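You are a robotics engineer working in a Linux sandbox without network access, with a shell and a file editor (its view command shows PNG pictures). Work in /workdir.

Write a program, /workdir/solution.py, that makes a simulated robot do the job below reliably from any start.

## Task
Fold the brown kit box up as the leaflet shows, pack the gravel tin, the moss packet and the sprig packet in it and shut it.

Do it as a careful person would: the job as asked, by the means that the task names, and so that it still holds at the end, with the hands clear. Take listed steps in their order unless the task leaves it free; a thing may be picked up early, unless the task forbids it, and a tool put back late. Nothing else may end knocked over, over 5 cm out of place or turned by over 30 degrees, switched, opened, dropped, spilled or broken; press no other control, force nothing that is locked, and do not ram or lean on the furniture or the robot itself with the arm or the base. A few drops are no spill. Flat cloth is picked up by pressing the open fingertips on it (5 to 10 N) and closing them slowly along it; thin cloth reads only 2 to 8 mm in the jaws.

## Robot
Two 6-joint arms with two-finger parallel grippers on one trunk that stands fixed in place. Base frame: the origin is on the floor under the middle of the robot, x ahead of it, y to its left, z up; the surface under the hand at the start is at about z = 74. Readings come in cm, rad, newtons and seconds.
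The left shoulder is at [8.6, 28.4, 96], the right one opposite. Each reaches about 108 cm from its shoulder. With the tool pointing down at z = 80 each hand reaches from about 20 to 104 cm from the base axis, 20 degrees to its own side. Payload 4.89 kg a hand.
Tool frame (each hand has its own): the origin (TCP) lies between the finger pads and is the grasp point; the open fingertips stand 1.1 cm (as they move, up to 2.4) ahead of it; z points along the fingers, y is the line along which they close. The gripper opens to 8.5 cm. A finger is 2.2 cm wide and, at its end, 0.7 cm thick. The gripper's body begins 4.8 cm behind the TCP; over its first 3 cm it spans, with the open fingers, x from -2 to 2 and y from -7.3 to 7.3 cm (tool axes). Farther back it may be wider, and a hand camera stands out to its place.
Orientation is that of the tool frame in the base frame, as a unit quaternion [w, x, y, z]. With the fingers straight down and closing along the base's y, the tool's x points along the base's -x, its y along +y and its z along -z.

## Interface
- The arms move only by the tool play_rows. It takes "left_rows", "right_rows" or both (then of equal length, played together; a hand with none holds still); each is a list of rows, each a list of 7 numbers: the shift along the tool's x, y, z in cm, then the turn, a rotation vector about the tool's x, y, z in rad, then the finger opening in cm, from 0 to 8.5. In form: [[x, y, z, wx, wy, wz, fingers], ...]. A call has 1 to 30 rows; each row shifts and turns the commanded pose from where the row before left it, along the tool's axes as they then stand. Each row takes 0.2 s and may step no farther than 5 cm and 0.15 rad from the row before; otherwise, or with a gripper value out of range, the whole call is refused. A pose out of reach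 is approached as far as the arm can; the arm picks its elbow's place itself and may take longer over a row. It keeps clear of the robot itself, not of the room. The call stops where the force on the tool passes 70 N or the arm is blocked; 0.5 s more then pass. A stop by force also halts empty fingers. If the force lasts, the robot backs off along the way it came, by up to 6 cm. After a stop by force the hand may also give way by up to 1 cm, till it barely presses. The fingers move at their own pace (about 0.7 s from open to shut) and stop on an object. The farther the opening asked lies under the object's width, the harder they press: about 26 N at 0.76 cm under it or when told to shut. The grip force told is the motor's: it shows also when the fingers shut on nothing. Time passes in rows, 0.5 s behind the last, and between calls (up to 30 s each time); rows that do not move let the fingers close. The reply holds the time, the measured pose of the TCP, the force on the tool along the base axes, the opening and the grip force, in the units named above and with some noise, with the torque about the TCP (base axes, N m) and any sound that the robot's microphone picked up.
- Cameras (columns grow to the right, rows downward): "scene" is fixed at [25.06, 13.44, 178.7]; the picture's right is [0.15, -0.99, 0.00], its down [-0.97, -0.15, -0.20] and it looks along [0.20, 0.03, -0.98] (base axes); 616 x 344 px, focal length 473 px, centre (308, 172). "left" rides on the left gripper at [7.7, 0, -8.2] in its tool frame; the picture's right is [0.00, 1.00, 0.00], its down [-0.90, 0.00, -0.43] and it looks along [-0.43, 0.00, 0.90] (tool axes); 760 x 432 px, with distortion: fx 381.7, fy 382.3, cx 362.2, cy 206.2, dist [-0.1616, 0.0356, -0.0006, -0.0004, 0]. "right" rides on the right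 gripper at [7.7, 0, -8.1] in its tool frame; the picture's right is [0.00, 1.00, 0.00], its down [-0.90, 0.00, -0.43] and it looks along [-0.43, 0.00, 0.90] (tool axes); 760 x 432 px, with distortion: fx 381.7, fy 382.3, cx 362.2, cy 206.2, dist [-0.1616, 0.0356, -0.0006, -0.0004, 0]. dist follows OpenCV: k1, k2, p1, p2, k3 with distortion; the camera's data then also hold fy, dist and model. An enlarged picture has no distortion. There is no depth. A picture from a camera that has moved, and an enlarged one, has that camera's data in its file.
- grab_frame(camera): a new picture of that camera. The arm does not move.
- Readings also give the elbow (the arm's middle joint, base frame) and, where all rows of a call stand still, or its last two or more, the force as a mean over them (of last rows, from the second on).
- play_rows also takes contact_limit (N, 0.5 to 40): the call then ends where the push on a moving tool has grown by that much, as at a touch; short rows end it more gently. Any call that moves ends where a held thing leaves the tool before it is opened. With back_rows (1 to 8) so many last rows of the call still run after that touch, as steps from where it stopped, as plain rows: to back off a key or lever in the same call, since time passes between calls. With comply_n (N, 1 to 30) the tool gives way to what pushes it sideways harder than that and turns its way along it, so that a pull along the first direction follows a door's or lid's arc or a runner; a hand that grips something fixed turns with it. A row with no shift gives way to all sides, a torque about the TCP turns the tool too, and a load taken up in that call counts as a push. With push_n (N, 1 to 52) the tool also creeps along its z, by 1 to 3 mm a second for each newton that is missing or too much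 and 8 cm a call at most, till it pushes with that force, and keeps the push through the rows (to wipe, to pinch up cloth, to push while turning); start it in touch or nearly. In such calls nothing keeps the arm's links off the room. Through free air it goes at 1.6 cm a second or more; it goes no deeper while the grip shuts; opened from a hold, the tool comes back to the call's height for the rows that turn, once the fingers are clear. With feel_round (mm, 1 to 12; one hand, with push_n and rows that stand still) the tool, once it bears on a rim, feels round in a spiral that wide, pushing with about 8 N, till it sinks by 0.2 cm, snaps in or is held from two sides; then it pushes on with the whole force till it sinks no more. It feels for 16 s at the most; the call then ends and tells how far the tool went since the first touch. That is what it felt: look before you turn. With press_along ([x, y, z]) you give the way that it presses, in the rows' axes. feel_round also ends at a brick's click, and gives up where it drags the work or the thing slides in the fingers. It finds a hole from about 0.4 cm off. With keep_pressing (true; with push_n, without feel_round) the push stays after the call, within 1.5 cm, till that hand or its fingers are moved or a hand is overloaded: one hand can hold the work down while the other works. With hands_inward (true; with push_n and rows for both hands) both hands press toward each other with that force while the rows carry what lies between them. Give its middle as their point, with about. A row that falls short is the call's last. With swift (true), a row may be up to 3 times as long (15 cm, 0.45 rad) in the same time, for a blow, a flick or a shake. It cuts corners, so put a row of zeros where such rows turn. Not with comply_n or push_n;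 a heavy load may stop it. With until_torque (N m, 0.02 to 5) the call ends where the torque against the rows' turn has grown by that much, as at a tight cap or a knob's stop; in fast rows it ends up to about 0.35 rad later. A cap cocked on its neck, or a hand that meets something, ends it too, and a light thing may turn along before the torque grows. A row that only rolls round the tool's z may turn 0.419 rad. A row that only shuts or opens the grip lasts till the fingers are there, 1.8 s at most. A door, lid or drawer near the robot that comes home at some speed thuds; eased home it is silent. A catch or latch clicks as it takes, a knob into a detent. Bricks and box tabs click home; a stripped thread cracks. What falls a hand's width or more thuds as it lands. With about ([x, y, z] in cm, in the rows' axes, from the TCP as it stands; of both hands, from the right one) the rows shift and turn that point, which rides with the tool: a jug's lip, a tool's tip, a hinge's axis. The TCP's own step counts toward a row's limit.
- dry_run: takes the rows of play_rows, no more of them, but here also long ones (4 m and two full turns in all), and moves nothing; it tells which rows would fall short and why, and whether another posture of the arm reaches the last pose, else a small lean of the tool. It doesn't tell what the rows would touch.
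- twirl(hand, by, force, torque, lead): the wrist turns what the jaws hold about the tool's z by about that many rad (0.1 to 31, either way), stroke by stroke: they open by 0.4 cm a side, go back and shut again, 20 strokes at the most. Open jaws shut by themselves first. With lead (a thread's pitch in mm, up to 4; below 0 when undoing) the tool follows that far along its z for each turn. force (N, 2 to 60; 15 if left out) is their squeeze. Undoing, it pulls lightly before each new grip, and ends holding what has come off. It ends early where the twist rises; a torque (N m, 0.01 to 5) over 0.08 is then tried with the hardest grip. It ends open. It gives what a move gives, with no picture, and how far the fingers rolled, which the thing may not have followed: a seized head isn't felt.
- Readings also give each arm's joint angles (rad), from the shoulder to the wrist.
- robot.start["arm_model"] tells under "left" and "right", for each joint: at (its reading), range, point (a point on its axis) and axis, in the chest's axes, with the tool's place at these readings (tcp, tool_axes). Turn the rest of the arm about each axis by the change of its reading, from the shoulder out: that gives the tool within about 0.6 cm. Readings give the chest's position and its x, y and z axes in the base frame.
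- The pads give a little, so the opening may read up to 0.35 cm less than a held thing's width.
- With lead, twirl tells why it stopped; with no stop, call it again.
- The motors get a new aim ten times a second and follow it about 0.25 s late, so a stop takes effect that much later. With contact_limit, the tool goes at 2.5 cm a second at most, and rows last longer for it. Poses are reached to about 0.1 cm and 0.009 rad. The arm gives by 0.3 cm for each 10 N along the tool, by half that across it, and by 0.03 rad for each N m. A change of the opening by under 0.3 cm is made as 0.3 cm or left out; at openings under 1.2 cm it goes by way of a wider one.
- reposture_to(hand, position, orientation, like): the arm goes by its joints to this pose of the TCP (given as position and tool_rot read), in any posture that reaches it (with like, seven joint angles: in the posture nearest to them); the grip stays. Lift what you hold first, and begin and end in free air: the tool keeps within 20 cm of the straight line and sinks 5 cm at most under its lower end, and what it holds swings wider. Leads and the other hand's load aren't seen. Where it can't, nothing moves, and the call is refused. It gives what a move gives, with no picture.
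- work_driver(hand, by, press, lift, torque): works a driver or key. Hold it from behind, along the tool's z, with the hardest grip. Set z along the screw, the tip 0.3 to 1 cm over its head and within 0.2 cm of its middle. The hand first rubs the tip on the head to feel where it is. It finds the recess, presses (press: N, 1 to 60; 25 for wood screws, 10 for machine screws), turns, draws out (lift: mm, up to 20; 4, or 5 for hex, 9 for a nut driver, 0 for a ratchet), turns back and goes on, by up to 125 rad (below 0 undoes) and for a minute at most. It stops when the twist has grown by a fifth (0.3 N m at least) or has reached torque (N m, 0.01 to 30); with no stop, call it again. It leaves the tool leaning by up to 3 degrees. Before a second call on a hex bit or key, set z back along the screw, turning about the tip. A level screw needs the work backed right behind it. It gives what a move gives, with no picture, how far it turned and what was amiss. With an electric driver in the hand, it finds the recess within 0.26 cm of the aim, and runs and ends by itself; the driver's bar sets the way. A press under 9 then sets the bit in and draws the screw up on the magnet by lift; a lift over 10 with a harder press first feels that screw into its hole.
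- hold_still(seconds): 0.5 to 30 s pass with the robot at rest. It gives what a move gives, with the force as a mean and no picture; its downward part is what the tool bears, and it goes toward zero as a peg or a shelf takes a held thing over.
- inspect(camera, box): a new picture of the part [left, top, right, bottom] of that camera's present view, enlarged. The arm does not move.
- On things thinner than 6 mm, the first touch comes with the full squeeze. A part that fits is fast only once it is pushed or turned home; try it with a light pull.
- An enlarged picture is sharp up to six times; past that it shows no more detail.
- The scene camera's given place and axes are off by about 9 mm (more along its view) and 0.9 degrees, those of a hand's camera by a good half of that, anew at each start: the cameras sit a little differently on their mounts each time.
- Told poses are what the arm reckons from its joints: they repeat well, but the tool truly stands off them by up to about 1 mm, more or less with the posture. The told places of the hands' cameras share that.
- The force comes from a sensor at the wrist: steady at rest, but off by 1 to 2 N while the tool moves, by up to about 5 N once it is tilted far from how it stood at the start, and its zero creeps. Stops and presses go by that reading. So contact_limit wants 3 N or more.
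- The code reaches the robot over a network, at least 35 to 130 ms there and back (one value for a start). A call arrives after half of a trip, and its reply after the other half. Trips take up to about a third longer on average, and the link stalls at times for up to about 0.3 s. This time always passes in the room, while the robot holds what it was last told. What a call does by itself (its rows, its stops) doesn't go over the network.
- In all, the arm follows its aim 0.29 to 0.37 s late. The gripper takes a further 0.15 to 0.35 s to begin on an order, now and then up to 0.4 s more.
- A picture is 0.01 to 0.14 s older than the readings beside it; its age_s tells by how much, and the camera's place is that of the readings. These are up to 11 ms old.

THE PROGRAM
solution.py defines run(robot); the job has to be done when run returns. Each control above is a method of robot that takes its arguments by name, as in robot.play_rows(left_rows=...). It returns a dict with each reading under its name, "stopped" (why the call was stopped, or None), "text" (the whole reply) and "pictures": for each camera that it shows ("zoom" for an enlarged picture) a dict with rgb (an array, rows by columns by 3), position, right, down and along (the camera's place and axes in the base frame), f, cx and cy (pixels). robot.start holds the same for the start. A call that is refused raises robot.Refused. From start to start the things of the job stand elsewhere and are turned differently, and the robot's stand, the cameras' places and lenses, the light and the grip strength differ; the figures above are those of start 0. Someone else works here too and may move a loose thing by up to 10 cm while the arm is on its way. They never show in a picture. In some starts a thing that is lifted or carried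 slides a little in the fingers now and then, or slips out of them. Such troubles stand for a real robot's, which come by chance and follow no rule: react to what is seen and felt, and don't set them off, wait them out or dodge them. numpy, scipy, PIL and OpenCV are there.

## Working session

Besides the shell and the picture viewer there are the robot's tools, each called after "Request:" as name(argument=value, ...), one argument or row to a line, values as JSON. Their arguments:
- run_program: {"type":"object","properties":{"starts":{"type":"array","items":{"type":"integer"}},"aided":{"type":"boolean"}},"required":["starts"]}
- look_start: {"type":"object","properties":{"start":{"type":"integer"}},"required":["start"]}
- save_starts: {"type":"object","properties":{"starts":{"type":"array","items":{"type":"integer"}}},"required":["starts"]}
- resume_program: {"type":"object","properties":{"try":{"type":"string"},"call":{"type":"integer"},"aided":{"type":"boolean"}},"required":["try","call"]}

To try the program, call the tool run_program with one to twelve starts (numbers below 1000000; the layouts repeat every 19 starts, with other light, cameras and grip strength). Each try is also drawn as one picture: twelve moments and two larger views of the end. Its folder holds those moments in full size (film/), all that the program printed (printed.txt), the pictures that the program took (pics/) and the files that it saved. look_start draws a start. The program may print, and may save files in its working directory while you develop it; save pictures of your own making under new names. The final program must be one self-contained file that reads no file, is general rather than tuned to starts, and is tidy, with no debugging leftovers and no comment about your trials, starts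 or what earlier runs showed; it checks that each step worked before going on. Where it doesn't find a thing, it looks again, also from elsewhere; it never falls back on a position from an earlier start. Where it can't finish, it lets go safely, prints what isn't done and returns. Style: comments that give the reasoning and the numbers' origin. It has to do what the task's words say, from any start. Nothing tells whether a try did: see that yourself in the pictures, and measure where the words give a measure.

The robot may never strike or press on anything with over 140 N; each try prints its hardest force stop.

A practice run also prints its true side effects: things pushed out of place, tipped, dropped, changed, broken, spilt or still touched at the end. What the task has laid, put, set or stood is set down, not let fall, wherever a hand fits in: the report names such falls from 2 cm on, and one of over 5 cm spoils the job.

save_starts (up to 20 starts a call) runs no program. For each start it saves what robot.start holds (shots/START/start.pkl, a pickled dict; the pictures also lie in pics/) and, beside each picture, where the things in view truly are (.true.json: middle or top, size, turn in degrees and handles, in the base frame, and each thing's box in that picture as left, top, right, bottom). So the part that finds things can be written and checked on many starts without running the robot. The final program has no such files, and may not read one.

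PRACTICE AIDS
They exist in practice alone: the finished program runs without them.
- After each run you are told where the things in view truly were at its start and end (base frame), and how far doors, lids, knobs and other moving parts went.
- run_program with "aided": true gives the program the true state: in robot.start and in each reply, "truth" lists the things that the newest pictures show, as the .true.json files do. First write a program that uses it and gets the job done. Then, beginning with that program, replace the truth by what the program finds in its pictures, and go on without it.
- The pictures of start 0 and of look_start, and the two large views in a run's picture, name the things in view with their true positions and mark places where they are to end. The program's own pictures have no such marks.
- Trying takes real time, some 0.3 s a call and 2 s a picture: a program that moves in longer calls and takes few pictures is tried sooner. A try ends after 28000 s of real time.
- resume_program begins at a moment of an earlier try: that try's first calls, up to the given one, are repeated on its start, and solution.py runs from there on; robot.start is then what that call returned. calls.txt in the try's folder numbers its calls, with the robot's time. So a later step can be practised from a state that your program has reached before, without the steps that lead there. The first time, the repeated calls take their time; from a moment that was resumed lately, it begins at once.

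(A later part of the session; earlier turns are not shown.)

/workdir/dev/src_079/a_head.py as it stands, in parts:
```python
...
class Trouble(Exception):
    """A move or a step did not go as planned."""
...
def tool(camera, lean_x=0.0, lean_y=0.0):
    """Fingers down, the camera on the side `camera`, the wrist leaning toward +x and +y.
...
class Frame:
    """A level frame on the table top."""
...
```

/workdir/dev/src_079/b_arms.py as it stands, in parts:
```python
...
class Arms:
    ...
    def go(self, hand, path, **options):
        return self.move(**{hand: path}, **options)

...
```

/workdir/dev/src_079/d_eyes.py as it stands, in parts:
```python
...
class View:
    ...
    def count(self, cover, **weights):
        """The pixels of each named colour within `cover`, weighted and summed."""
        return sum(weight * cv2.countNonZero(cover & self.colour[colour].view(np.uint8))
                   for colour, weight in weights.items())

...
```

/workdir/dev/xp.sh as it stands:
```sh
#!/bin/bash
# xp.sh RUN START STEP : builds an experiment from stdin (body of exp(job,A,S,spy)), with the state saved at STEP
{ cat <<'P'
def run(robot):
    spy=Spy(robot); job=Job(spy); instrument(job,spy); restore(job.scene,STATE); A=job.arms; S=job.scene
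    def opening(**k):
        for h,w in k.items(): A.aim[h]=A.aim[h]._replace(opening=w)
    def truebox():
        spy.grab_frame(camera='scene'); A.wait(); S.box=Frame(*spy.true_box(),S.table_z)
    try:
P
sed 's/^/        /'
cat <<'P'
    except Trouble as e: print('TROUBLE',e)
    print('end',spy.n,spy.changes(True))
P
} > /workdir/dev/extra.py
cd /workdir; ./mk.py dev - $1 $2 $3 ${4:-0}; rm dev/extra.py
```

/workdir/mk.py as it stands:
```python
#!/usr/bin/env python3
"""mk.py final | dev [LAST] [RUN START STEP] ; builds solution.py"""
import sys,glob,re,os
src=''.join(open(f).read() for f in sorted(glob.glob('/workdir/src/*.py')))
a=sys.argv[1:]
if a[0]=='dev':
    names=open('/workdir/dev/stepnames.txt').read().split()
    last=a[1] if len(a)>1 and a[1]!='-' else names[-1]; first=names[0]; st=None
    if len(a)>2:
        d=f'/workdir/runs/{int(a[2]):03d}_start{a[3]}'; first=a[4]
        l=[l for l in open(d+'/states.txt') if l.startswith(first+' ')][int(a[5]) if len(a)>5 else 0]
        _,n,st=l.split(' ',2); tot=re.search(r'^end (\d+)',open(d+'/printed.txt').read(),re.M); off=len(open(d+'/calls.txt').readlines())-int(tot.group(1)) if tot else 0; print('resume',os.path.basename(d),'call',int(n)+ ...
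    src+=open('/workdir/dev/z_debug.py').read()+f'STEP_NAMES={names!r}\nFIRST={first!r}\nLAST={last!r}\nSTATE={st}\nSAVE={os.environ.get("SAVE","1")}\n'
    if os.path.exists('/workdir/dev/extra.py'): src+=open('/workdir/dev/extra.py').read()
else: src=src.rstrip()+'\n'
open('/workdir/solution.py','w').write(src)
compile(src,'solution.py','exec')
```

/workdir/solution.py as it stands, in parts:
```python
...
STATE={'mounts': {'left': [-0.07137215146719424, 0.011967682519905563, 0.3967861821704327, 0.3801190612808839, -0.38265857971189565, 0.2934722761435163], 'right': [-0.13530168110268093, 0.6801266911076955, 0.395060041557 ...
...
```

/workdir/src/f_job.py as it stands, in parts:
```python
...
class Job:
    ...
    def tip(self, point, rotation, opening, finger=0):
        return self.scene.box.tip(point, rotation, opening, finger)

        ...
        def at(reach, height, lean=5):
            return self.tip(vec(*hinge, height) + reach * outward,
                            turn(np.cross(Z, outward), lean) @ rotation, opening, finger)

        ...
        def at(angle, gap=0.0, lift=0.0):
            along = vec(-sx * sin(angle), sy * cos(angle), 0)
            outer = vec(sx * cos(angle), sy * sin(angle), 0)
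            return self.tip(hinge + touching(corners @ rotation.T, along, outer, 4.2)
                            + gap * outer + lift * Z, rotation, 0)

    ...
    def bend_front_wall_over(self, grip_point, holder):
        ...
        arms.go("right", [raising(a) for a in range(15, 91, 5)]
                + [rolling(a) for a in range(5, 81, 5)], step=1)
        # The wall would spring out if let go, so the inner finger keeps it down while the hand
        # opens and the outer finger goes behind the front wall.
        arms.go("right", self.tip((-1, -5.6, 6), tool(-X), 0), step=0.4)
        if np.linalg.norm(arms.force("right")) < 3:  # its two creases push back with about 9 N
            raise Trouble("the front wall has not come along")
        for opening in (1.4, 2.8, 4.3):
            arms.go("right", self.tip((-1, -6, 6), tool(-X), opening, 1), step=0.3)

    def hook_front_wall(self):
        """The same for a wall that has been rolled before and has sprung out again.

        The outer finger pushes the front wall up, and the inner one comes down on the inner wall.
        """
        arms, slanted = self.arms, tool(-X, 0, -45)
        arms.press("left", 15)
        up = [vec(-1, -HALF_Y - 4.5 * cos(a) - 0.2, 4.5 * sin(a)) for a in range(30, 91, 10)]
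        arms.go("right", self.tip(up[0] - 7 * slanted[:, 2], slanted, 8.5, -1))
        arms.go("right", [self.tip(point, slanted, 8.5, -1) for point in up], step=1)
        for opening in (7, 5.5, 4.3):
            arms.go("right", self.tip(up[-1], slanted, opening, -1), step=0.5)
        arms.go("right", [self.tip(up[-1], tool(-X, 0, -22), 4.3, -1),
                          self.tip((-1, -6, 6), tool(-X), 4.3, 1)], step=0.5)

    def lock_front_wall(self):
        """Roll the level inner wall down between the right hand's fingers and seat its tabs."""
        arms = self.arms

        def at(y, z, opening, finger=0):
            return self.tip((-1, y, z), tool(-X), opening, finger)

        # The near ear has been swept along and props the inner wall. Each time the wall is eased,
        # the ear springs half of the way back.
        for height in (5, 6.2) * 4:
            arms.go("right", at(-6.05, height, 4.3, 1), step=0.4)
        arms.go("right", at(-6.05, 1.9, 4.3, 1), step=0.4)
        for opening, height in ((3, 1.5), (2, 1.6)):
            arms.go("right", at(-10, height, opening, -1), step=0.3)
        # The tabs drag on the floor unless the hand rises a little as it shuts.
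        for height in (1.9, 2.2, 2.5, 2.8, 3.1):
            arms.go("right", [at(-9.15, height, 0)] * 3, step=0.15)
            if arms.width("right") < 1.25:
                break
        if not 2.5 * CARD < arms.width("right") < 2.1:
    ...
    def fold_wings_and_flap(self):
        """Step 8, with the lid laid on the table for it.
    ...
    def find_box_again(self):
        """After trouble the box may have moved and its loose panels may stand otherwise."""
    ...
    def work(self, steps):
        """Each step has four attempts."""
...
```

Request:
resume_program(
  try="079_start17",
  call=125,
  aided=true,
)

```text
start 17: the program ran to its end; ended at 421 s after 73 calls; force stops 0; side effects: none; picture: runs/080_start17/film.png
truly, at the start (base frame, cm): brown kit box middle [40.2, 20.3, 74.1], turned 7.0 degrees; gravel tin middle [43.5, -18.3, 75.0], turned -66.0 degrees; brown kit box inside top [40.2, 20.5, 74.3], turned 7.0 degrees; moss packet middle [28.2, -1.8, 75.0], turned -167.0 degrees; sprig packet middle [53.0, -11.2, 75.0], turned 172.0 degrees; leaflet middle [71.2, 27.4, 87.3], turned -79.0 degrees; brown kit box right back ear middle [50.4, 34.0, 74.1], turned to 0.0 degrees (shut 90.0, open 0.0); brown kit box right side middle [51.9, 21.8, 74.1], turned to 0.0 degrees (shut 90.0, open 0.0); brown kit box right lid wing middle [47.8, 46.0, 74.1], turned to 0.0 degrees (shut 90.0, open 0.0); brown kit box back wall middle [38.7, 32.6, 74.1], turned to -0.0 degrees (shut 90.0, open 0.0); brown kit box inner wall middle [42.5, 2.2, 74.1], turned to -0.0 degrees (shut 90.0, open 0.0); brown kit box lid middle [37.2, 44.3, 74.1], turned to 0.0 degrees (shut 90.0, open 0.0); brown kit box right front ear middle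 [53.5, 9.7, 74.1], turned to -0.0 degrees (shut 90.0, open 0.0); brown kit box wall top middle [42.1, 5.1, 74.1], turned to -0.0 degrees (shut 90.0, open 0.0); brown kit box front wall middle [41.8, 8.1, 74.1], turned to -0.0 degrees (shut 90.0, open 0.0); brown kit box left back ear middle [27.0, 31.0, 74.1], turned to 0.0 degrees (shut 90.0, open 0.0)
truly, at the end (base frame, cm): brown kit box middle [40.2, 27.2, 74.1], turned 0.0 degrees; gravel tin middle [43.5, -18.3, 75.0], turned -66.0 degrees; brown kit box inside top [40.2, 27.4, 74.3], turned 0.0 degrees; moss packet middle [28.2, -1.8, 75.0], turned -167.0 degrees; brown kit box lid flap middle [40.2, 59.2, 87.1], turned to 0.1 degrees (shut 90.0, open 0.0); brown kit box lid middle [40.2, 49.4, 81.4], turned to -1.5 degrees (shut 90.0, open 0.0); brown kit box right lid wing middle [51.0, 49.7, 81.7], turned to 1.4 degrees (shut 90.0, open 0.0); brown kit box wall top middle [40.2, 17.9, 79.4], turned to 93.6 degrees (shut 90.0, open 0.0); brown kit box left lid wing middle [29.4, 49.7, 81.6], turned to 0.1 degrees (shut 90.0, open 0.0); brown kit box front wall middle [40.2, 17.5, 76.8], turned to 89.5 degrees (shut 90.0, open 0.0); brown kit box inner wall middle [40.2, 18.3, 76.8], turned to 85.6 degrees (shut 90.0, open 0.0); brown kit box right front ear middle [46.4, 17.9, 76.7], turned to 89.6 degrees (shut 90.0, open 0.0); brown kit box left front ear middle [34.0, 17.9, 76.8], turned to 89.6 degrees (shut 90.0, open 0.0); brown kit box right side middle [49.3, 27.2, 76.8], turned to 91.2 degrees (shut 90.0, open 0.0); brown kit box left side middle [31.0, 27.2, 76.8], turned to 89.7 degrees (shut 90.0, open 0.0); brown kit box back wall middle [40.2, 39.2, 75.5], turned to 31.2 degrees (shut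 90.0, open 0.0)
truly, parts that move: brown kit box right back ear turns from 90 (shut) to 0 (open) degrees: 0 at the start, 0 to 149.5 on the way, 87.6 at the end; brown kit box right side turns from 90 (shut) to 0 (open) degrees: 0 at the start, 0 to 131.5 on the way, 91.2 at the end; brown kit box right lid wing turns from 90 (shut) to 0 (open) degrees: 0 at the start, 0 to 1.9 on the way, 1.4 at the end; brown kit box back wall turns from 90 (shut) to 0 (open) degrees: -0 at the start, -0.1 to 90.5 on the way, 31.2 at the end; brown kit box inner wall turns from 90 (shut) to 0 (open) degrees: -0 at the start, -0 to 110.6 on the way, 85.6 at the end; brown kit box lid turns from 90 (shut) to 0 (open) degrees: 0 at the start, -1.5 to 2.2 on the way, -1.5 at the end; brown kit box right front ear turns from 90 (shut) to 0 (open) degrees: -0 at the start, -0 to 139.3 on the way, 89.6 at the end; brown kit box wall top turns from 90 (shut) to 0 (open) degrees: -0 at the start, -0 to 96.9 on the way, 93.6 at the end
The box is folded, packed and shut.
end 73 calls 421 s sim, 121 s real  NS=90 FS=91 NFE=90 FFE=90 NBE=88 FBE=88 FW=90 WT=94 IW=86 BW=31 LID=-2 FWG=1
```

```bash
cd /workdir; dev/xp.sh 79 17 roll_front_wall 0 <<'E'
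job.place=Frame(*STATE['place']); opening(**STATE['openings'])
lock=job.lock_front_wall; n=[0]; grip=A.grip
def bad(*a):
    A.grip=grip; raise Trouble('test 2')
def wrapped():
    n[0]+=1
    if n[0]==1: raise Trouble('test 1')
    if n[0]==2: A.grip=bad
    try: lock()
    finally: A.grip=grip
job.lock_front_wall=wrapped
job.work([job.roll_front_wall])
E
```

```text
resume 079_start17 call 125 (offset 0 )
```

Request:
resume_program(
  try="079_start17",
  call=125,
  aided=true,
)

```text
start 17: the program ran to its end; ended at 548 s after 160 calls; force stops 0; side effects: none; picture: runs/081_start17/film.png
truly, at the start (base frame, cm): brown kit box middle [40.2, 20.3, 74.1], turned 7.0 degrees; gravel tin middle [43.5, -18.3, 75.0], turned -66.0 degrees; brown kit box inside top [40.2, 20.5, 74.3], turned 7.0 degrees; moss packet middle [28.2, -1.8, 75.0], turned -167.0 degrees; sprig packet middle [53.0, -11.2, 75.0], turned 172.0 degrees; leaflet middle [71.2, 27.4, 87.3], turned -79.0 degrees; brown kit box right back ear middle [50.4, 34.0, 74.1], turned to 0.0 degrees (shut 90.0, open 0.0); brown kit box right side middle [51.9, 21.8, 74.1], turned to 0.0 degrees (shut 90.0, open 0.0); brown kit box right lid wing middle [47.8, 46.0, 74.1], turned to 0.0 degrees (shut 90.0, open 0.0); brown kit box back wall middle [38.7, 32.6, 74.1], turned to -0.0 degrees (shut 90.0, open 0.0); brown kit box inner wall middle [42.5, 2.2, 74.1], turned to -0.0 degrees (shut 90.0, open 0.0); brown kit box lid middle [37.2, 44.3, 74.1], turned to 0.0 degrees (shut 90.0, open 0.0); brown kit box right front ear middle [53.5, 9.7, 74.1], turned to -0.0 degrees (shut 90.0, open 0.0); brown kit box wall top middle [42.1, 5.1, 74.1], turned to -0.0 degrees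 (shut 90.0, open 0.0); brown kit box front wall middle [41.8, 8.1, 74.1], turned to -0.0 degrees (shut 90.0, open 0.0); brown kit box left back ear middle [27.0, 31.0, 74.1], turned to 0.0 degrees (shut 90.0, open 0.0)
truly, at the end (base frame, cm): brown kit box middle [40.0, 27.5, 74.1], turned 0.0 degrees; gravel tin middle [43.5, -18.3, 75.0], turned -66.0 degrees; brown kit box inside top [40.0, 27.7, 74.3], turned 0.0 degrees; moss packet middle [28.2, -1.8, 75.0], turned -167.0 degrees; sprig packet middle [53.0, -11.2, 75.0], turned 172.0 degrees; brown kit box inner wall middle [40.0, 16.5, 79.6], turned to 58.5 degrees (shut 90.0, open 0.0); brown kit box wall top middle [40.0, 14.1, 78.2], turned to 52.8 degrees (shut 90.0, open 0.0); brown kit box right back ear middle [46.8, 36.9, 77.3], turned to 87.6 degrees (shut 90.0, open 0.0); brown kit box left front ear middle [33.2, 17.9, 77.3], turned to 83.3 degrees (shut 90.0, open 0.0); brown kit box right front ear middle [46.8, 17.8, 77.3], turned to 82.7 degrees (shut 90.0, open 0.0); brown kit box front wall middle [40.0, 15.9, 76.0], turned to 44.6 degrees (shut 90.0, open 0.0); brown kit box right side middle [49.7, 27.5, 76.8], turned to 79.3 degrees (shut 90.0, open 0.0); brown kit box left side middle [30.4, 27.5, 76.8], turned to 78.9 degrees (shut 90.0, open 0.0); brown kit box left back ear middle [33.3, 36.9, 77.3], turned to 89.1 degrees (shut 90.0, open 0.0); brown kit box back wall middle [40.1, 39.8, 74.2], turned to 0.0 degrees (shut 90.0, open 0.0); leaflet middle [71.2, 27.4, 87.3], turned -79.0 degrees
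truly, parts that move: brown kit box right back ear turns from 90 (shut) to 0 (open) degrees: 0 at the start, 0 to 88 on the way, 87.6 at the end; brown kit box right side turns from 90 (shut) to 0 (open) degrees: 0 at the start, 0 to 91.6 on the way, 79.3 at the end; brown kit box right lid wing turns from 90 (shut) to 0 (open) degrees: 0 at the start, 0 to 0.8 on the way, 0.7 at the end; brown kit box back wall turns from 90 (shut) to 0 (open) degrees: -0 at the start, -0 to 7.8 on the way, 0 at the end; brown kit box inner wall turns from 90 (shut) to 0 (open) degrees: -0 at the start, -0 to 110.4 on the way, 58.5 at the end; brown kit box lid turns from 90 (shut) to 0 (open) degrees: 0 at the start, -0.3 to 0 on the way, -0.1 at the end; brown kit box right front ear turns from 90 (shut) to 0 (open) degrees: -0 at the start, -0 to 105 on the way, 82.7 at the end; brown kit box wall top turns from 90 (shut) to 0 (open) degrees: -0 at the start, -0 to 97.1 on the way, 52.8 at the end
Trouble in roll_front_wall: test 1
Trouble in roll_front_wall: test 2
Trouble in roll_front_wall: the rolled wall is not between the fingers
Trouble in roll_front_wall: the rolled wall is not between the fingers
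Not done: roll_front_wall
end 160  NS=79 FS=79 NFE=83 FFE=83 NBE=89 FBE=88 FW=45 WT=53 IW=58
```

```bash
cd /workdir; cut -c1-170 runs/081_start17/log.txt | sed -n '14,130p'
```

```text
  13   295 play r[-1.04 -6.95  7.66] w0.00 F[ 1 -5  2] NS=74 NFE=104 FFE=95 FW=91 WT=44 IW=12
  14   296 play r[-1.01 -6.19  6.94] w0.00 F[ 0 -4  3] NS=78 NFE=110 WT=59
  15   298 play r[-1.01 -5.79  6.27] w0.00 F[ 0 -5  6] NS=82 NFE=115 FFE=105 WT=69
  16   299 play r[-1.01 -6.59  6.28] w1.45 F[2 2 6] FFE=90 WT=70
  17   301 play r[-1.   -7.3   6.21] w2.92 F[1 2 6] WT=71
  18   302 play r[-1.04 -8.07  6.25] w4.41 F[0 2 5] NFE=113 FW=89 WT=73 IW=11
!! trouble in roll_front_wall : test 1
  19   304 hold NS=83
  20   306 play r[-1.1  -8.13  6.65] w5.96 F[ 0 -1  2] NFE=109 FW=90 WT=70 IW=8
  21   307 play r[-1.01 -8.14 14.23] w5.92 F[0 0 0] NS=77 NFE=80 FFE=87 FW=51 WT=41 IW=1
  22   308 play r[-1.03 -8.21 25.93] w5.92 F[0 0 0]
  23   311 play l[9.17 2.12 1.85] w3.00 F[0 0 0] FS=77 FFE=82
  24   312 play l[9.18 6.04 8.84] w3.00 F[ 1 -1  0]
  25   314 play l[ 9.17  6.06 25.96] w3.00 F[ 0  0 -1]
  26   317 play l[ 2.06 28.05 28.  ] w8.53 F[0 0 0] r[  2.06 -13.97  27.95] w8.53 F[ 0  0 -1]
  27   318 hold
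   #2 fit_box [39.88 27.39 -0.13] z74.01 err [0.   0.12 0.03] front wall=49/50.8 wall top=28/40.9 inner wall=20/1.2 far side=78/77.0 near side=78/77.2 
== roll_front_wall call 29 NS=77 FS=77 NFE=80 FFE=82 NBE=89 FBE=88 FW=51 WT=41 IW=1
  30   321 play l[ 9.85  4.   11.92] w3.99 F[1 0 0] r[  0.09 -22.09  18.05] w8.53 F[-1  1  0]
  31   322 hold
   #3 fit_box [39.9  27.44  0.05] z74.01 err [0.02 0.18 0.19] 
  33   326 play r[ -0.99 -25.05  12.06] w0.00 F[1 2 1]
  34   327 hold
  35   328 play l[9.89 1.99 8.05] w3.99 F[ 0 -1  0]
  36   331 play l[9.84 2.03 2.28] w3.99 F[ 1 -1  0]
  37   333 play l[9.14 2.01 2.27] w0.27 F[ 1  0 -1] FS=90 FFE=87
  38   335 play l[9.1  2.47 3.47] w0.27 F[2 0 0] BW=7 tilt8
  39   338 play r[ -0.97 -20.31   0.75] w0.00 F[ 1  1 -1] tilt8
  40   340 play l[9.1  2.01 2.25] w0.27 F[1 0 0] BW=-0
  41   342 play l[9.1  2.02 2.23] w0.32 F[-2 -1 15]
  42   348 play r[-1.   -6.78  7.71] w0.00 F[ 1 -1  3] NFE=100 FFE=89 FW=86 WT=60 IW=6
  43   350 play r[-0.96 -6.06  6.95] w0.00 F[1 0 3] NS=80 NFE=109 FW=90 WT=65 IW=8
  44   351 play r[-0.95 -5.7   6.24] w0.00 F[ 1 -3  5] NS=84 NFE=112 FFE=92 WT=72 IW=10
  45   353 play r[-0.93 -6.6   6.21] w1.45 F[1 2 5] NFE=110 FFE=90 FW=88 WT=75
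  46   354 play r[-0.93 -7.33  6.16] w2.88 F[1 2 4] NS=85 WT=77
  47   355 play r[-0.97 -8.1   6.16] w4.33 F[1 2 4] NFE=107 IW=10
  48   357 play r[-0.98 -8.08  5.28] w4.37 F[1 1 6] NS=90 NFE=105 FW=87 WT=87 IW=12
  49   358 play r[-1.02 -8.24  6.21] w4.28 F[0 0 1] NS=86 NFE=97 FW=86 WT=80 IW=8
  50   360 play r[-1.   -8.11  5.27] w4.33 F[-1  1  4] NS=90 FW=87 WT=89 IW=10
  51   361 play r[-0.99 -8.26  6.2 ] w4.28 F[ 0 -1  1] NS=87 NFE=93 FW=85 WT=81 IW=7
  52   363 play r[-0.98 -8.13  5.27] w4.33 F[-2  1  4] NS=89 WT=90 IW=10
  53   364 play r[-1.   -8.2   6.23] w4.28 F[ 0 -1  1] NS=87 NFE=92 WT=81 IW=7
  54   366 play r[-0.98 -8.12  5.17] w4.33 F[-1  1  4] NS=89 FW=86 WT=90 IW=10
  55   368 play r[-1.03 -8.27  6.2 ] w4.28 F[0 0 1] NS=88 NFE=90 FW=85 WT=82 IW=7
  56   370 play r[-0.99 -8.08  2.08] w4.33 F[0 1 4] NS=90 FW=88 WT=96 IW=40
  57   372 play r[-0.95 -8.4   1.7 ] w3.13 F[0 1 4] IW=52
  58   373 play r[-0.93 -8.83  1.59] w2.31 F[0 5 0] IW=64
  59   375 play r[-0.9  -9.02  1.83] w1.99 F[ 2  4 -2] FS=91 WT=86 IW=79 tilt1
  60   377 play r[-0.88 -9.09  2.06] w1.85 F[ 1  2 -4] WT=81 IW=86 tilt2
  61   379 play r[-0.96 -9.12  2.36] w1.64 F[ 0 -1 -6] NS=89 WT=77 IW=93 BW=1 tilt3
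  62   381 play r[-0.97 -9.14  2.58] w1.47 F[ 0 -1 -8] WT=73 IW=99 tilt4
  63   382 play r[-1.   -9.26  2.84] w1.11 F[ 0 -3 -8] FS=92 FW=90 WT=70 IW=108 BW=3 tilt4
!! trouble in roll_front_wall : test 2
  64   384 hold IW=110 tilt4
  65   386 play r[-1.03 -9.27  2.97] w3.09 F[1 2 1] FS=90 FW=88 WT=69 IW=84 BW=0
  66   387 play r[-1.01 -9.21 11.18] w3.04 F[0 0 0] NS=83 NFE=83 FFE=87 FW=52 WT=52 IW=58
  67   388 play r[-1.   -9.17 26.02] w3.04 F[0 0 0]
  68   391 play l[9.15 2.1  1.73] w3.00 F[ 1 -1 -1] NS=81 FS=80 FFE=83
  69   392 play l[9.11 6.06 8.66] w3.00 F[ 1 -1 -1]
  70   394 play l[ 9.12  6.11 25.98] w3.00 F[ 1 -1 -1]
  71   397 play l[ 2.19 28.06 28.04] w8.53 F[0 0 0] r[  2.09 -13.91  28.  ] w8.48 F[0 1 0]
  72   398 hold
   #4 fit_box [39.91 27.38  0.58] z74.01 err [0.02 0.14 0.13] front wall=50/51.3 wall top=54/51.6 inner wall=51/57.2 far side=81/80.4 near side=81/80.8 
== roll_front_wall call 74 NS=81 FS=80 NFE=82 FFE=83 NBE=89 FBE=88 FW=51 WT=52 IW=57
  75   401 play l[ 9.7   4.06 11.91] w3.99 F[ 1 -1  0] r[  0.04 -22.07  18.01] w8.48 F[0 0 0]
  76   402 hold
   #5 fit_box [39.89 27.41  0.62] z74.01 err [0.01 0.17 0.16] 
  78   406 play r[ -1.11 -25.03  12.01] w0.00 F[ 1  1 -1]
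  79   407 hold
  80   408 play l[9.93 2.   7.95] w3.99 F[ 0  0 -1]
  81   411 play l[9.95 1.99 2.31] w3.99 F[ 1 -1  0]
  82   413 play l[9.18 2.03 2.24] w0.27 F[ 1  0 -1] FS=90 FFE=87
  83   415 play l[9.19 2.02 2.19] w0.32 F[-2 -1 15]
  84   416 play r[ -1.02 -15.7   10.29] w8.53 F[1 2 0]
  85   420 play r[-0.94 -6.95  7.54] w8.53 F[ 3 -2 -1] NFE=110 FFE=89 FW=88 WT=43 IW=52
  86   421 play r[-0.95 -7.41  7.04] w7.08 F[ 2 -1  0] NFE=92
  87   422 play r[-0.95 -7.92  6.49] w5.52 F[2 0 0] NFE=91
  88   424 play r[-0.92 -8.33  6.11] w4.37 F[ 1 -1  1]
  89   427 play r[-0.91 -8.2   6.06] w4.37 F[-1  0  1] NFE=88 FW=81 WT=45 IW=54
  90   428 play r[-0.89 -8.11  5.29] w4.37 F[-2  1  4] NS=82 NFE=89 FW=84 WT=34 IW=74
  91   430 play r[-0.86 -8.25  6.24] w4.33 F[0 0 0] NFE=87 FW=75 WT=46 IW=58
  92   432 play r[-0.86 -8.2   5.74] w4.51 F[-3 -3 15] NS=86 NFE=88 WT=64 IW=44
  93   434 play r[-0.87 -8.27  5.84] w4.28 F[ 0 -1  1] FW=73 WT=60 IW=48 off[ 0.05  0.03 -0.92] STOP stopped in row 3 (right hand): the held thing left the tool; the comm
  94   435 play r[-1.01 -8.12  6.13] w4.28 F[ 0  1 -1] NS=79 NFE=81 FFE=87 FW=52 WT=55 IW=51
  95   437 play r[-0.98 -8.19  5.22] w4.68 F[ 0 -2  5] NS=81 NFE=104 FW=66 off[ 0.05  0.03 -0.92]
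  96   438 play r[-1.02 -8.19  6.12] w4.28 F[1 0 0] NS=79 NFE=83 FW=52 IW=53
  97   440 play r[-1.03 -8.14  5.8 ] w4.56 F[-4 -3 16] NFE=88 FW=55
  98   442 play r[-1.04 -8.15  6.16] w4.28 F[0 0 0] NFE=84 FW=51 IW=54
  99   445 play r[-0.93 -8.1   2.33] w5.35 F[1 0 7] NS=92 NFE=109 FFE=88 FW=67 WT=59 IW=58
 100   446 play r[-0.92 -8.29  2.14] w5.44 F[0 3 6] NS=90 NFE=88 FW=66
 101   448 play r[-0.95 -8.81  2.2 ] w5.40 F[0 3 6] FW=60
 102   450 play r[-0.91 -9.08  2.36] w5.31 F[-1  0  3] FW=57 IW=60
 103   451 play r[-0.9  -9.08  2.64] w5.17 F[-1 -1  3]
 104   453 play r[-0.92 -9.09  3.06] w4.68 F[-1  0  3] NFE=87 FW=54 STOP stopped in row 4 (right hand): the held thing left the tool; the comma
 105   454 play r[-0.89 -9.05  2.99] w4.60 F[-1  1  7] FFE=87
 106   455 play r[-0.91 -9.18  3.03] w4.51 F[-1  0  4] FW=52
 107   457 play r[-0.94 -9.17  3.26] w4.12 F[2 0 3] FW=51
!! trouble in roll_front_wall : the rolled wall is not between the fingers
 108   458 hold
 109   460 play r[-0.93 -9.16  3.23] w3.99 F[0 0 2] IW=61 STOP touch
 110   462 play r[-0.97 -9.13  3.66] w6.09 F[-1  1  4] NS=88 NFE=85 FW=46 WT=58
 111   464 play r[-1.04 -9.16 11.47] w5.52 F[ 0  0 -1] NS=80 WT=53 IW=59
 112   465 play r[-1.08 -9.15 25.94] w5.56 F[0 1 0]
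 113   467 play l[9.12 2.08 1.73] w3.00 F[ 1 -1  0] NS=79 FS=79 NFE=83 FFE=83
 114   468 play l[9.15 6.08 8.64] w3.00 F[ 0 -1 -1]
 115   470 play l[ 9.11  5.98 26.05] w3.00 F[ 0 -1 -1]
 116   473 play l[ 2.04 28.01 28.03] w8.53 F[0 0 0] r[  2.05 -13.96  28.04] w8.53 F[0 0 0]
 117   474 hold
   #6 fit_box [39.93 27.53  0.19] z74.01 err [0.   0.12 0.25] front wall=43/45.3 wall top=56/52.7 inner wall=51/58.3 far side=80/79.4 near side=79/79.0 
== roll_front_wall call 119 NS=79 FS=79 NFE=83 FFE=83 NBE=89 FBE=88 FW=45 WT=53 IW=58
 120   478 play l[ 9.84  3.99 12.01] w3.99 F[ 1  0 -1] r[ -0.05 -22.02  18.1 ] w8.53 F[0 0 0]
 121   479 hold
   #7 fit_box [39.92 27.58  0.06] z74.01 err [-0.    0.16  0.06] 
 123   483 play r[ -1.02 -24.96  12.02] w0.00 F[1 1 0]
 124   484 hold
 125   485 play l[10.01  1.98  7.98] w3.99 F[1 0 0]
 126   488 play l[10.05  2.    2.26] w3.99 F[ 1 -1  0]
```

```bash
cd /workdir; python3 - <<'E'
p='src/f_job.py'; s=open(p).read()
def rep(a,b):
    global s
    assert s.count(a)==1,(s.count(a),a)
    s=s.replace(a,b)
rep('''        # The near ear has been swept along and props the inner wall. Each time the wall is eased,
        # the ear springs half of the way back.
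        for height in (5, 6.2) * 4:
            arms.go("right", at(-6.05, height, 4.3, 1), step=0.4)
''','')
rep('''            arms.go("right", self.tip((-1, -6, 6), tool(-X), opening, 1), step=0.3)
''','''            arms.go("right", self.tip((-1, -6, 6), tool(-X), opening, 1), step=0.3)
        # The near ear has been swept along and props the inner wall. Each time the wall is eased,
        # the ear springs half of the way back.
        for height in (5, 6.2) * 4:
            arms.go("right", self.tip((-1, -6.05, height), tool(-X), 4.3, 1), step=0.4)
''')
rep('''        arms.go("right", [self.tip(up[-1], tool(-X, 0, -22), 4.3, -1),
                          self.tip((-1, -6, 6), tool(-X), 4.3, 1)], step=0.5)
''','''        arms.go("right", [self.tip(up[-1], tool(-X, 0, lean), 4.3, -1) for lean in (-30, -15, 0)],
                step=0.5)
''')
open(p,'w').write(s)
E
dev/xp.sh 81 17 roll_front_wall 2 <<'E'
job.place=Frame(*STATE['place']); opening(**STATE['openings'])
job.work([job.roll_front_wall])
E
wc -l runs/081_start17/calls.txt
```

```text
resume 081_start17 call 199 (offset 125 )
285 runs/081_start17/calls.txt
```

Request:
resume_program(
  try="081_start17",
  call=199,
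  aided=true,
)

```text
start 17: the program ran to its end; ended at 466 s after 32 calls; force stops 0; side effects: none; picture: runs/082_start17/film.png
truly, at the start (base frame, cm): brown kit box middle [40.2, 20.3, 74.1], turned 7.0 degrees; gravel tin middle [43.5, -18.3, 75.0], turned -66.0 degrees; brown kit box inside top [40.2, 20.5, 74.3], turned 7.0 degrees; moss packet middle [28.2, -1.8, 75.0], turned -167.0 degrees; sprig packet middle [53.0, -11.2, 75.0], turned 172.0 degrees; leaflet middle [71.2, 27.4, 87.3], turned -79.0 degrees; brown kit box right back ear middle [50.4, 34.0, 74.1], turned to 0.0 degrees (shut 90.0, open 0.0); brown kit box right side middle [51.9, 21.8, 74.1], turned to 0.0 degrees (shut 90.0, open 0.0); brown kit box right lid wing middle [47.8, 46.0, 74.1], turned to 0.0 degrees (shut 90.0, open 0.0); brown kit box back wall middle [38.7, 32.6, 74.1], turned to -0.0 degrees (shut 90.0, open 0.0); brown kit box inner wall middle [42.5, 2.2, 74.1], turned to -0.0 degrees (shut 90.0, open 0.0); brown kit box lid middle [37.2, 44.3, 74.1], turned to 0.0 degrees (shut 90.0, open 0.0); brown kit box right front ear middle [53.5, 9.7, 74.1], turned to -0.0 degrees (shut 90.0, open 0.0); brown kit box wall top middle [42.1, 5.1, 74.1], turned to -0.0 degrees (shut 90.0, open 0.0); brown kit box front wall middle [41.8, 8.1, 74.1], turned to -0.0 degrees (shut 90.0, open 0.0); brown kit box left back ear middle [27.0, 31.0, 74.1], turned to 0.0 degrees (shut 90.0, open 0.0)
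truly, at the end (base frame, cm): brown kit box middle [40.0, 27.5, 74.1], turned 0.0 degrees; brown kit box inside top [40.0, 27.7, 74.3], turned 0.0 degrees; moss packet middle [28.2, -1.8, 75.0], turned -167.0 degrees; sprig packet middle [53.0, -11.2, 75.0], turned 172.0 degrees; brown kit box wall top middle [40.0, 18.1, 79.4], turned to 94.0 degrees (shut 90.0, open 0.0); brown kit box front wall middle [40.0, 17.8, 76.8], turned to 89.5 degrees (shut 90.0, open 0.0); brown kit box inner wall middle [40.0, 18.5, 76.8], turned to 85.2 degrees (shut 90.0, open 0.0); brown kit box right back ear middle [46.3, 36.9, 76.8], turned to 87.7 degrees (shut 90.0, open 0.0); brown kit box left front ear middle [33.8, 18.2, 76.8], turned to 89.6 degrees (shut 90.0, open 0.0); brown kit box right side middle [49.2, 27.5, 76.8], turned to 89.9 degrees (shut 90.0, open 0.0); brown kit box left side middle [30.9, 27.5, 76.8], turned to 89.8 degrees (shut 90.0, open 0.0); brown kit box back wall middle [40.0, 39.8, 74.2], turned to 0.1 degrees (shut 90.0, open 0.0); brown kit box left back ear middle [33.8, 36.9, 76.8], turned to 89.1 degrees (shut 90.0, open 0.0); brown kit box right lid wing middle [50.8, 52.0, 74.2], turned to 0.3 degrees (shut 90.0, open 0.0); brown kit box lid middle [40.1, 51.6, 74.2], turned to -0.1 degrees (shut 90.0, open 0.0); leaflet middle [71.2, 27.4, 87.3], turned -79.0 degrees
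truly, parts that move: brown kit box right back ear turns from 90 (shut) to 0 (open) degrees: 0 at the start, 0 to 88 on the way, 87.7 at the end; brown kit box right side turns from 90 (shut) to 0 (open) degrees: 0 at the start, 0 to 91.6 on the way, 89.9 at the end; brown kit box right lid wing turns from 90 (shut) to 0 (open) degrees: 0 at the start, 0 to 0.3 on the way, 0.3 at the end; brown kit box back wall turns from 90 (shut) to 0 (open) degrees: -0 at the start, -0 to 7.8 on the way, 0.1 at the end; brown kit box inner wall turns from 90 (shut) to 0 (open) degrees: -0 at the start, -0 to 110.4 on the way, 85.2 at the end; brown kit box lid turns from 90 (shut) to 0 (open) degrees: 0 at the start, -0.3 to 0 on the way, -0.1 at the end; brown kit box right front ear turns from 90 (shut) to 0 (open) degrees: -0 at the start, -0 to 105 on the way, 89.6 at the end; brown kit box wall top turns from 90 (shut) to 0 (open) degrees: -0 at the start, -0 to 97.1 on the way, 94 at the end
The box is folded, packed and shut.
end 32  NS=90 FS=90 NFE=90 FFE=90 NBE=89 FBE=88 FW=90 WT=94 IW=85
```

```bash
cd /workdir; cut -c1-170 runs/082_start17/log.txt | sed -n '9,70p'
```

```text
   8   414 play l[9.17 1.94 2.28] w0.27 F[ 1  0 -1] FS=90 FFE=87
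   9   416 play l[9.18 1.94 2.24] w0.32 F[-2 -1 14]
  10   417 play r[ -1.06 -15.71  10.27] w8.53 F[1 1 0]
  11   420 play r[-0.98 -6.92  7.49] w8.53 F[ 2 -2 -1] NFE=110 FFE=90 FW=88 WT=43 IW=52
  12   422 play r[-0.97 -7.47  6.98] w7.08 F[1 0 0] NFE=92
  13   423 play r[-1.04 -7.91  6.45] w5.52 F[ 1 -1  1] WT=44
  14   425 play r[-0.98 -8.37  6.02] w4.37 F[ 1 -1  0] NFE=90 FW=87
  15   428 play r[-0.96 -7.65  4.67] w4.37 F[ 1 -2  3] NS=82 NFE=91 FW=89 WT=36 IW=76
  16   430 play r[-0.98 -7.91  2.43] w4.72 F[1 4 9] NS=84 NFE=89 WT=40 IW=101
  17   432 play r[-0.95 -8.29  1.8 ] w3.04 F[0 3 4] NS=86 WT=48 IW=104
  18   434 play r[-1.01 -8.91  1.54] w2.04 F[ 0  2 -1] NS=87 WT=62 STOP stopped in row 2 (right hand): the held thing left the tool; the comma
  19   434 play r[-1.03 -8.99  1.56] w2.04 F[ 0  2 -1] WT=66 IW=100
  20   436 play r[-1.03 -9.29  1.73] w0.92 F[-1 -2  0] NS=88 FW=90 WT=70 IW=110
  21   438 play r[-0.96 -9.19  1.88] w1.51 F[0 0 0] WT=74 IW=105
  22   441 play r[-0.95 -9.34  3.37] w0.97 F[0 0 0] WT=75
  23   446 play r[-0.84 -9.33  1.62] w0.97 F[-1 -1 24] WT=81 IW=99 heard: click, click
  24   447 play r[-0.84 -9.33  1.63] w0.92 F[3 1 1]
  25   449 play r[-0.99 -9.41  1.73] w4.03 F[0 0 0] IW=98
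  26   450 play r[-1.05 -9.41  8.04] w4.03 F[ 0  0 -1]
  27   452 play r[-1.01 -9.    6.25] w0.00 F[0 0 0]
  28   457 play r[-0.97 -8.81  5.5 ] w0.00 F[-5 -6 31] NS=90 NFE=90 WT=93 IW=86
  29   461 hold
  30   463 play r[-1.05 -9.    9.55] w0.00 F[0 0 0]
  31   464 play l[9.15 1.99 1.74] w3.00 F[ 1  0 -1]
  32   466 play l[9.15 6.55 9.5 ] w3.00 F[ 1  0 -1]
```

```bash
cd /workdir; dev/xp.sh 79 17 roll_front_wall 1 <<'E'
job.place=Frame(*STATE['place']); opening(left=3,right=3)
S.folds.update({"front wall": 50, "wall top": 45, "inner wall": 55})
job.find_box_again()
job.work([job.roll_front_wall])
E
```

```text
resume 079_start17 call 169 (offset 0 )
```

Request:
resume_program(
  try="079_start17",
  call=165,
  aided=true,
)

```text
start 17: the program ran to its end; ended at 401 s after 30 calls; force stops 0; side effects: none; picture: runs/083_start17/film.png
truly, at the start (base frame, cm): brown kit box middle [40.2, 20.3, 74.1], turned 7.0 degrees; gravel tin middle [43.5, -18.3, 75.0], turned -66.0 degrees; brown kit box inside top [40.2, 20.5, 74.3], turned 7.0 degrees; moss packet middle [28.2, -1.8, 75.0], turned -167.0 degrees; sprig packet middle [53.0, -11.2, 75.0], turned 172.0 degrees; leaflet middle [71.2, 27.4, 87.3], turned -79.0 degrees; brown kit box right back ear middle [50.4, 34.0, 74.1], turned to 0.0 degrees (shut 90.0, open 0.0); brown kit box right side middle [51.9, 21.8, 74.1], turned to 0.0 degrees (shut 90.0, open 0.0); brown kit box right lid wing middle [47.8, 46.0, 74.1], turned to 0.0 degrees (shut 90.0, open 0.0); brown kit box back wall middle [38.7, 32.6, 74.1], turned to -0.0 degrees (shut 90.0, open 0.0); brown kit box inner wall middle [42.5, 2.2, 74.1], turned to -0.0 degrees (shut 90.0, open 0.0); brown kit box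 lid middle [37.2, 44.3, 74.1], turned to 0.0 degrees (shut 90.0, open 0.0); brown kit box right front ear middle [53.5, 9.7, 74.1], turned to -0.0 degrees (shut 90.0, open 0.0); brown kit box wall top middle [42.1, 5.1, 74.1], turned to -0.0 degrees (shut 90.0, open 0.0); brown kit box front wall middle [41.8, 8.1, 74.1], turned to -0.0 degrees (shut 90.0, open 0.0); brown kit box left back ear middle [27.0, 31.0, 74.1], turned to 0.0 degrees (shut 90.0, open 0.0)
truly, at the end (base frame, cm): brown kit box middle [40.1, 27.3, 74.1], turned 0.0 degrees; brown kit box inside top [40.1, 27.5, 74.3], turned 0.0 degrees; moss packet middle [28.2, -1.8, 75.0], turned -167.0 degrees; sprig packet middle [53.0, -11.2, 75.0], turned 172.0 degrees; brown kit box wall top middle [40.1, 18.0, 79.4], turned to 92.8 degrees (shut 90.0, open 0.0); brown kit box inner wall middle [40.1, 18.3, 76.8], turned to 86.4 degrees (shut 90.0, open 0.0); brown kit box front wall middle [40.1, 17.6, 76.8], turned to 89.5 degrees (shut 90.0, open 0.0); brown kit box right back ear middle [46.2, 36.8, 76.8], turned to 87.7 degrees (shut 90.0, open 0.0); brown kit box left front ear middle [33.9, 17.9, 76.8], turned to 89.6 degrees (shut 90.0, open 0.0); brown kit box right side middle [49.2, 27.4, 76.8], turned to 89.6 degrees (shut 90.0, open 0.0); brown kit box right front ear middle [46.3, 18.0, 76.8], turned to 89.6 degrees (shut 90.0, open 0.0); brown kit box back wall middle [40.0, 39.6, 74.2], turned to 0.1 degrees (shut 90.0, open 0.0); brown kit box left side middle [30.9, 27.3, 76.8], turned to 89.6 degrees (shut 90.0, open 0.0); brown kit box left back ear middle [33.8, 36.6, 76.8], turned to 89.3 degrees (shut 90.0, open 0.0); brown kit box right lid wing middle [50.7, 51.9, 74.2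], turned to 0.5 degrees (shut 90.0, open 0.0); brown kit box lid middle [39.9, 51.4, 74.2], turned to -0.1 degrees (shut 90.0, open 0.0)
truly, parts that move: brown kit box right back ear turns from 90 (shut) to 0 (open) degrees: 0 at the start, 0 to 88 on the way, 87.7 at the end; brown kit box right side turns from 90 (shut) to 0 (open) degrees: 0 at the start, 0 to 91.6 on the way, 89.6 at the end; brown kit box right lid wing turns from 90 (shut) to 0 (open) degrees: 0 at the start, 0 to 0.6 on the way, 0.5 at the end; brown kit box back wall turns from 90 (shut) to 0 (open) degrees: -0 at the start, -0 to 7.4 on the way, 0.1 at the end; brown kit box inner wall turns from 90 (shut) to 0 (open) degrees: -0 at the start, -0 to 109.1 on the way, 86.4 at the end; brown kit box lid turns from 90 (shut) to 0 (open) degrees: 0 at the start, -0.3 to 0 on the way, -0.1 at the end; brown kit box right front ear turns from 90 (shut) to 0 (open) degrees: -0 at the start, -0 to 103.2 on the way, 89.6 at the end; brown kit box wall top turns from 90 (shut) to 0 (open) degrees: -0 at the start, -0 to 96.9 on the way, 92.8 at the end
The box is folded, packed and shut.
end 30  NS=90 FS=90 NFE=90 FFE=90 NBE=89 FBE=88 FW=90 WT=93 IW=86
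```

```bash
cd /workdir; cut -c1-190 runs/083_start17/log.txt | sed -n '1,70p'
```

```text
   1   341 play l[ 2.08 27.99 27.99] w8.53 F[0 0 0] r[  2.05 -14.01  27.98] w8.48 F[0 0 0] NS=88 FS=90 NFE=90 FFE=90 NBE=89 FBE=88 FW=90 WT=70 IW=108
   2   342 hold
   #1 fit_box [39.97 27.3   0.51] z74.01 err [0.   0.03 0.23] front wall=90/89.7 wall top=58/69.8 inner wall=52/107.6 far side=90/89.7 near side=89/88.3 
== roll_front_wall call 4 NS=88 FS=90 NFE=90 FFE=90 NBE=89 FBE=88 FW=90 WT=70 IW=108
   5   345 play l[ 9.94  4.04 11.99] w3.99 F[0 0 0] r[ -0.01 -22.06  18.12] w8.48 F[0 0 0]
   6   346 hold
   #2 fit_box [39.98 27.24  0.42] z74.01 err [ 0.02 -0.02  0.12] 
   8   350 play r[ -1.01 -25.03  11.95] w0.00 F[1 1 0]
   9   351 hold
  10   352 play l[9.93 1.89 7.98] w3.99 F[ 0 -1  0]
  11   355 play l[9.87 1.97 2.26] w3.99 F[ 1 -1  0]
  12   357 play l[9.17 1.97 2.24] w0.27 F[ 2  0 -1]
  13   359 play l[9.16 1.96 2.16] w0.32 F[-2 -1 15]
  14   362 play r[-0.97 -8.25  8.93] w4.37 F[0 0 0]
  15   366 play r[-0.91 -8.26  1.93] w4.37 F[1 0 0]
  16   367 play r[-0.91 -8.55  1.5 ] w3.04 F[0 0 0]
  17   369 play r[-0.99 -8.99  1.6 ] w1.95 F[-1  0  0] IW=106
  18   371 play r[-1.02 -9.16  1.72] w0.92 F[1 1 0] WT=71 IW=109 tilt1
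  19   373 play r[-1.02 -9.18  1.89] w1.51 F[0 1 0] WT=74 IW=105
  20   376 play r[-0.98 -9.21  3.37] w0.97 F[-1  2  1] WT=76
  21   381 play r[-0.84 -9.22  1.61] w0.92 F[-1  4 24] WT=80 IW=100 heard: click, click
  22   382 play r[-0.84 -9.23  1.61] w0.92 F[4 7 0]
  23   385 play r[-0.85 -9.25  1.82] w4.03 F[0 0 0] IW=99
  24   386 play r[-0.99 -9.38  8.08] w4.03 F[ 0  0 -1]
  25   388 play r[-0.99 -8.92  6.27] w0.00 F[0 0 0]
  26   393 play r[-0.95 -8.83  5.54] w0.00 F[-4 -5 32] NS=89 NFE=91 WT=91 IW=88
  27   397 hold WT=93 IW=86
  28   398 play r[-1.   -8.93  9.51] w0.00 F[ 0  0 -1] NFE=90
  29   400 play l[9.11 1.98 1.6 ] w3.00 F[ 1 -1 -1]
  30   401 play l[9.2  6.53 9.38] w3.00 F[ 1 -1 -1]
```

```bash
cd /workdir; dev/xp.sh 79 18 fold_wings_and_flap 0 <<'E'
job.place=Frame(*STATE['place']); opening(**STATE['openings'])
see=spy.see
def see2(r):
    see(r)
    if 'right_wrist_force' in r: print('      R',np.round(r['right_wrist_force'],1),r['right_position'],r['right_grip_width'],np.round(r['right_moment'],2),file=spy.log)
spy.see=see2
job.fold_wings_and_flap()
E
```

```text
resume 079_start18 call 306 (offset 0 )
```

Request:
resume_program(
  try="079_start18",
  call=306,
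  aided=true,
)

```text
start 18: the program ran to its end; ended at 769 s after 59 calls; force stops 0; side effects: refill lid is still touched; picture: runs/084_start18/film.png
truly, at the start (base frame, cm): brown kit box middle [41.8, 15.2, 74.1], turned 1.0 degrees; gravel tin middle [63.1, -3.5, 75.0], turned -141.0 degrees; brown kit box inside top [41.8, 15.3, 74.3], turned 1.0 degrees; moss packet middle [28.7, -17.5, 75.0], turned 40.0 degrees; sprig packet middle [40.0, -13.3, 75.0], turned 44.0 degrees; leaflet middle [69.4, 34.9, 87.3], turned -96.0 degrees; brown kit box right side middle [53.6, 15.4, 74.1], turned to 0.0 degrees (shut 90.0, open 0.0); brown kit box right back ear middle [53.3, 27.7, 74.1], turned to 0.0 degrees (shut 90.0, open 0.0); brown kit box inner wall middle [42.2, -3.1, 74.1], turned to -0.0 degrees (shut 90.0, open 0.0); brown kit box right front ear middle [53.9, 3.2, 74.1], turned to -0.0 degrees (shut 90.0, open 0.0); brown kit box wall top middle [42.2, -0.2, 74.1], turned to -0.0 degrees (shut 90.0, open 0.0); brown kit box back wall middle [41.5, 27.5, 74.1], turned to -0.0 degrees (shut 90.0, open 0.0); brown kit box right lid wing middle [52.1, 39.9, 74.1], turned to 0.0 degrees (shut 90.0, open 0.0); brown kit box front wall middle [42.1, 2.8, 74.1], turned to -0.0 degrees (shut 90.0, open 0.0); brown kit box lid middle [41.3, 39.3, 74.1], turned to 0.0 degrees (shut 90.0, open 0.0); brown kit box left front ear middle [30.3, 2.6, 74.1], turned to -0.0 degrees (shut 90.0, open 0.0)
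truly, at the end (base frame, cm): brown kit box middle [39.8, -8.7, 74.1], turned 3.0 degrees; brown kit box lid middle [38.6, 15.4, 74.1], turned to 0.0 degrees (shut 90.0, open 0.0); brown kit box back wall middle [39.2, 3.6, 74.1], turned to -0.0 degrees (shut 90.0, open 0.0); brown kit box right lid wing middle [49.4, 16.3, 74.2], turned to 0.1 degrees (shut 90.0, open 0.0); brown kit box right back ear middle [45.5, 1.1, 76.8], turned to 86.9 degrees (shut 90.0, open 0.0); brown kit box left lid wing middle [27.8, 15.2, 74.2], turned to 0.4 degrees (shut 90.0, open 0.0); brown kit box left back ear middle [33.1, 0.5, 76.8], turned to 86.6 degrees (shut 90.0, open 0.0); brown kit box lid flap middle [38.1, 25.7, 76.0], turned to 56.9 degrees (shut 90.0, open 0.0); brown kit box right side middle [48.9, -8.2, 76.8], turned to 90.8 degrees (shut 90.0, open 0.0); brown kit box left side middle [30.6, -9.1, 76.8], turned to 89.4 degrees (shut 90.0, open 0.0); leaflet middle [69.4, 34.9, 87.3], turned -96.0 degrees
truly, parts that move: brown kit box right side turns from 90 (shut) to 0 (open) degrees: 0 at the start, 0 to 134 on the way, 90.8 at the end; brown kit box right back ear turns from 90 (shut) to 0 (open) degrees: 0 at the start, -0.2 to 149 on the way, 86.9 at the end; brown kit box inner wall turns from 90 (shut) to 0 (open) degrees: -0 at the start, -1.6 to 110.5 on the way, 87.1 at the end; brown kit box right front ear turns from 90 (shut) to 0 (open) degrees: -0 at the start, -0 to 138.7 on the way, 89.6 at the end; brown kit box wall top turns from 90 (shut) to 0 (open) degrees: -0 at the start, -0 to 97.7 on the way, 92.3 at the end; brown kit box back wall turns from 90 (shut) to 0 (open) degrees: -0 at the start, -0.1 to 89.6 on the way, -0 at the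 end; brown kit box right lid wing turns from 90 (shut) to 0 (open) degrees: 0 at the start, 0 to 1.1 on the way, 0.1 at the end; brown kit box front wall turns from 90 (shut) to 0 (open) degrees: -0 at the start, -0.4 to 91.2 on the way, 89.5 at the end
TROUBLE the far wing does not stay folded
end 59  NS=89 FS=91 NFE=90 FFE=90 NBE=87 FBE=87 FW=90 WT=92 IW=87 FL=57
```

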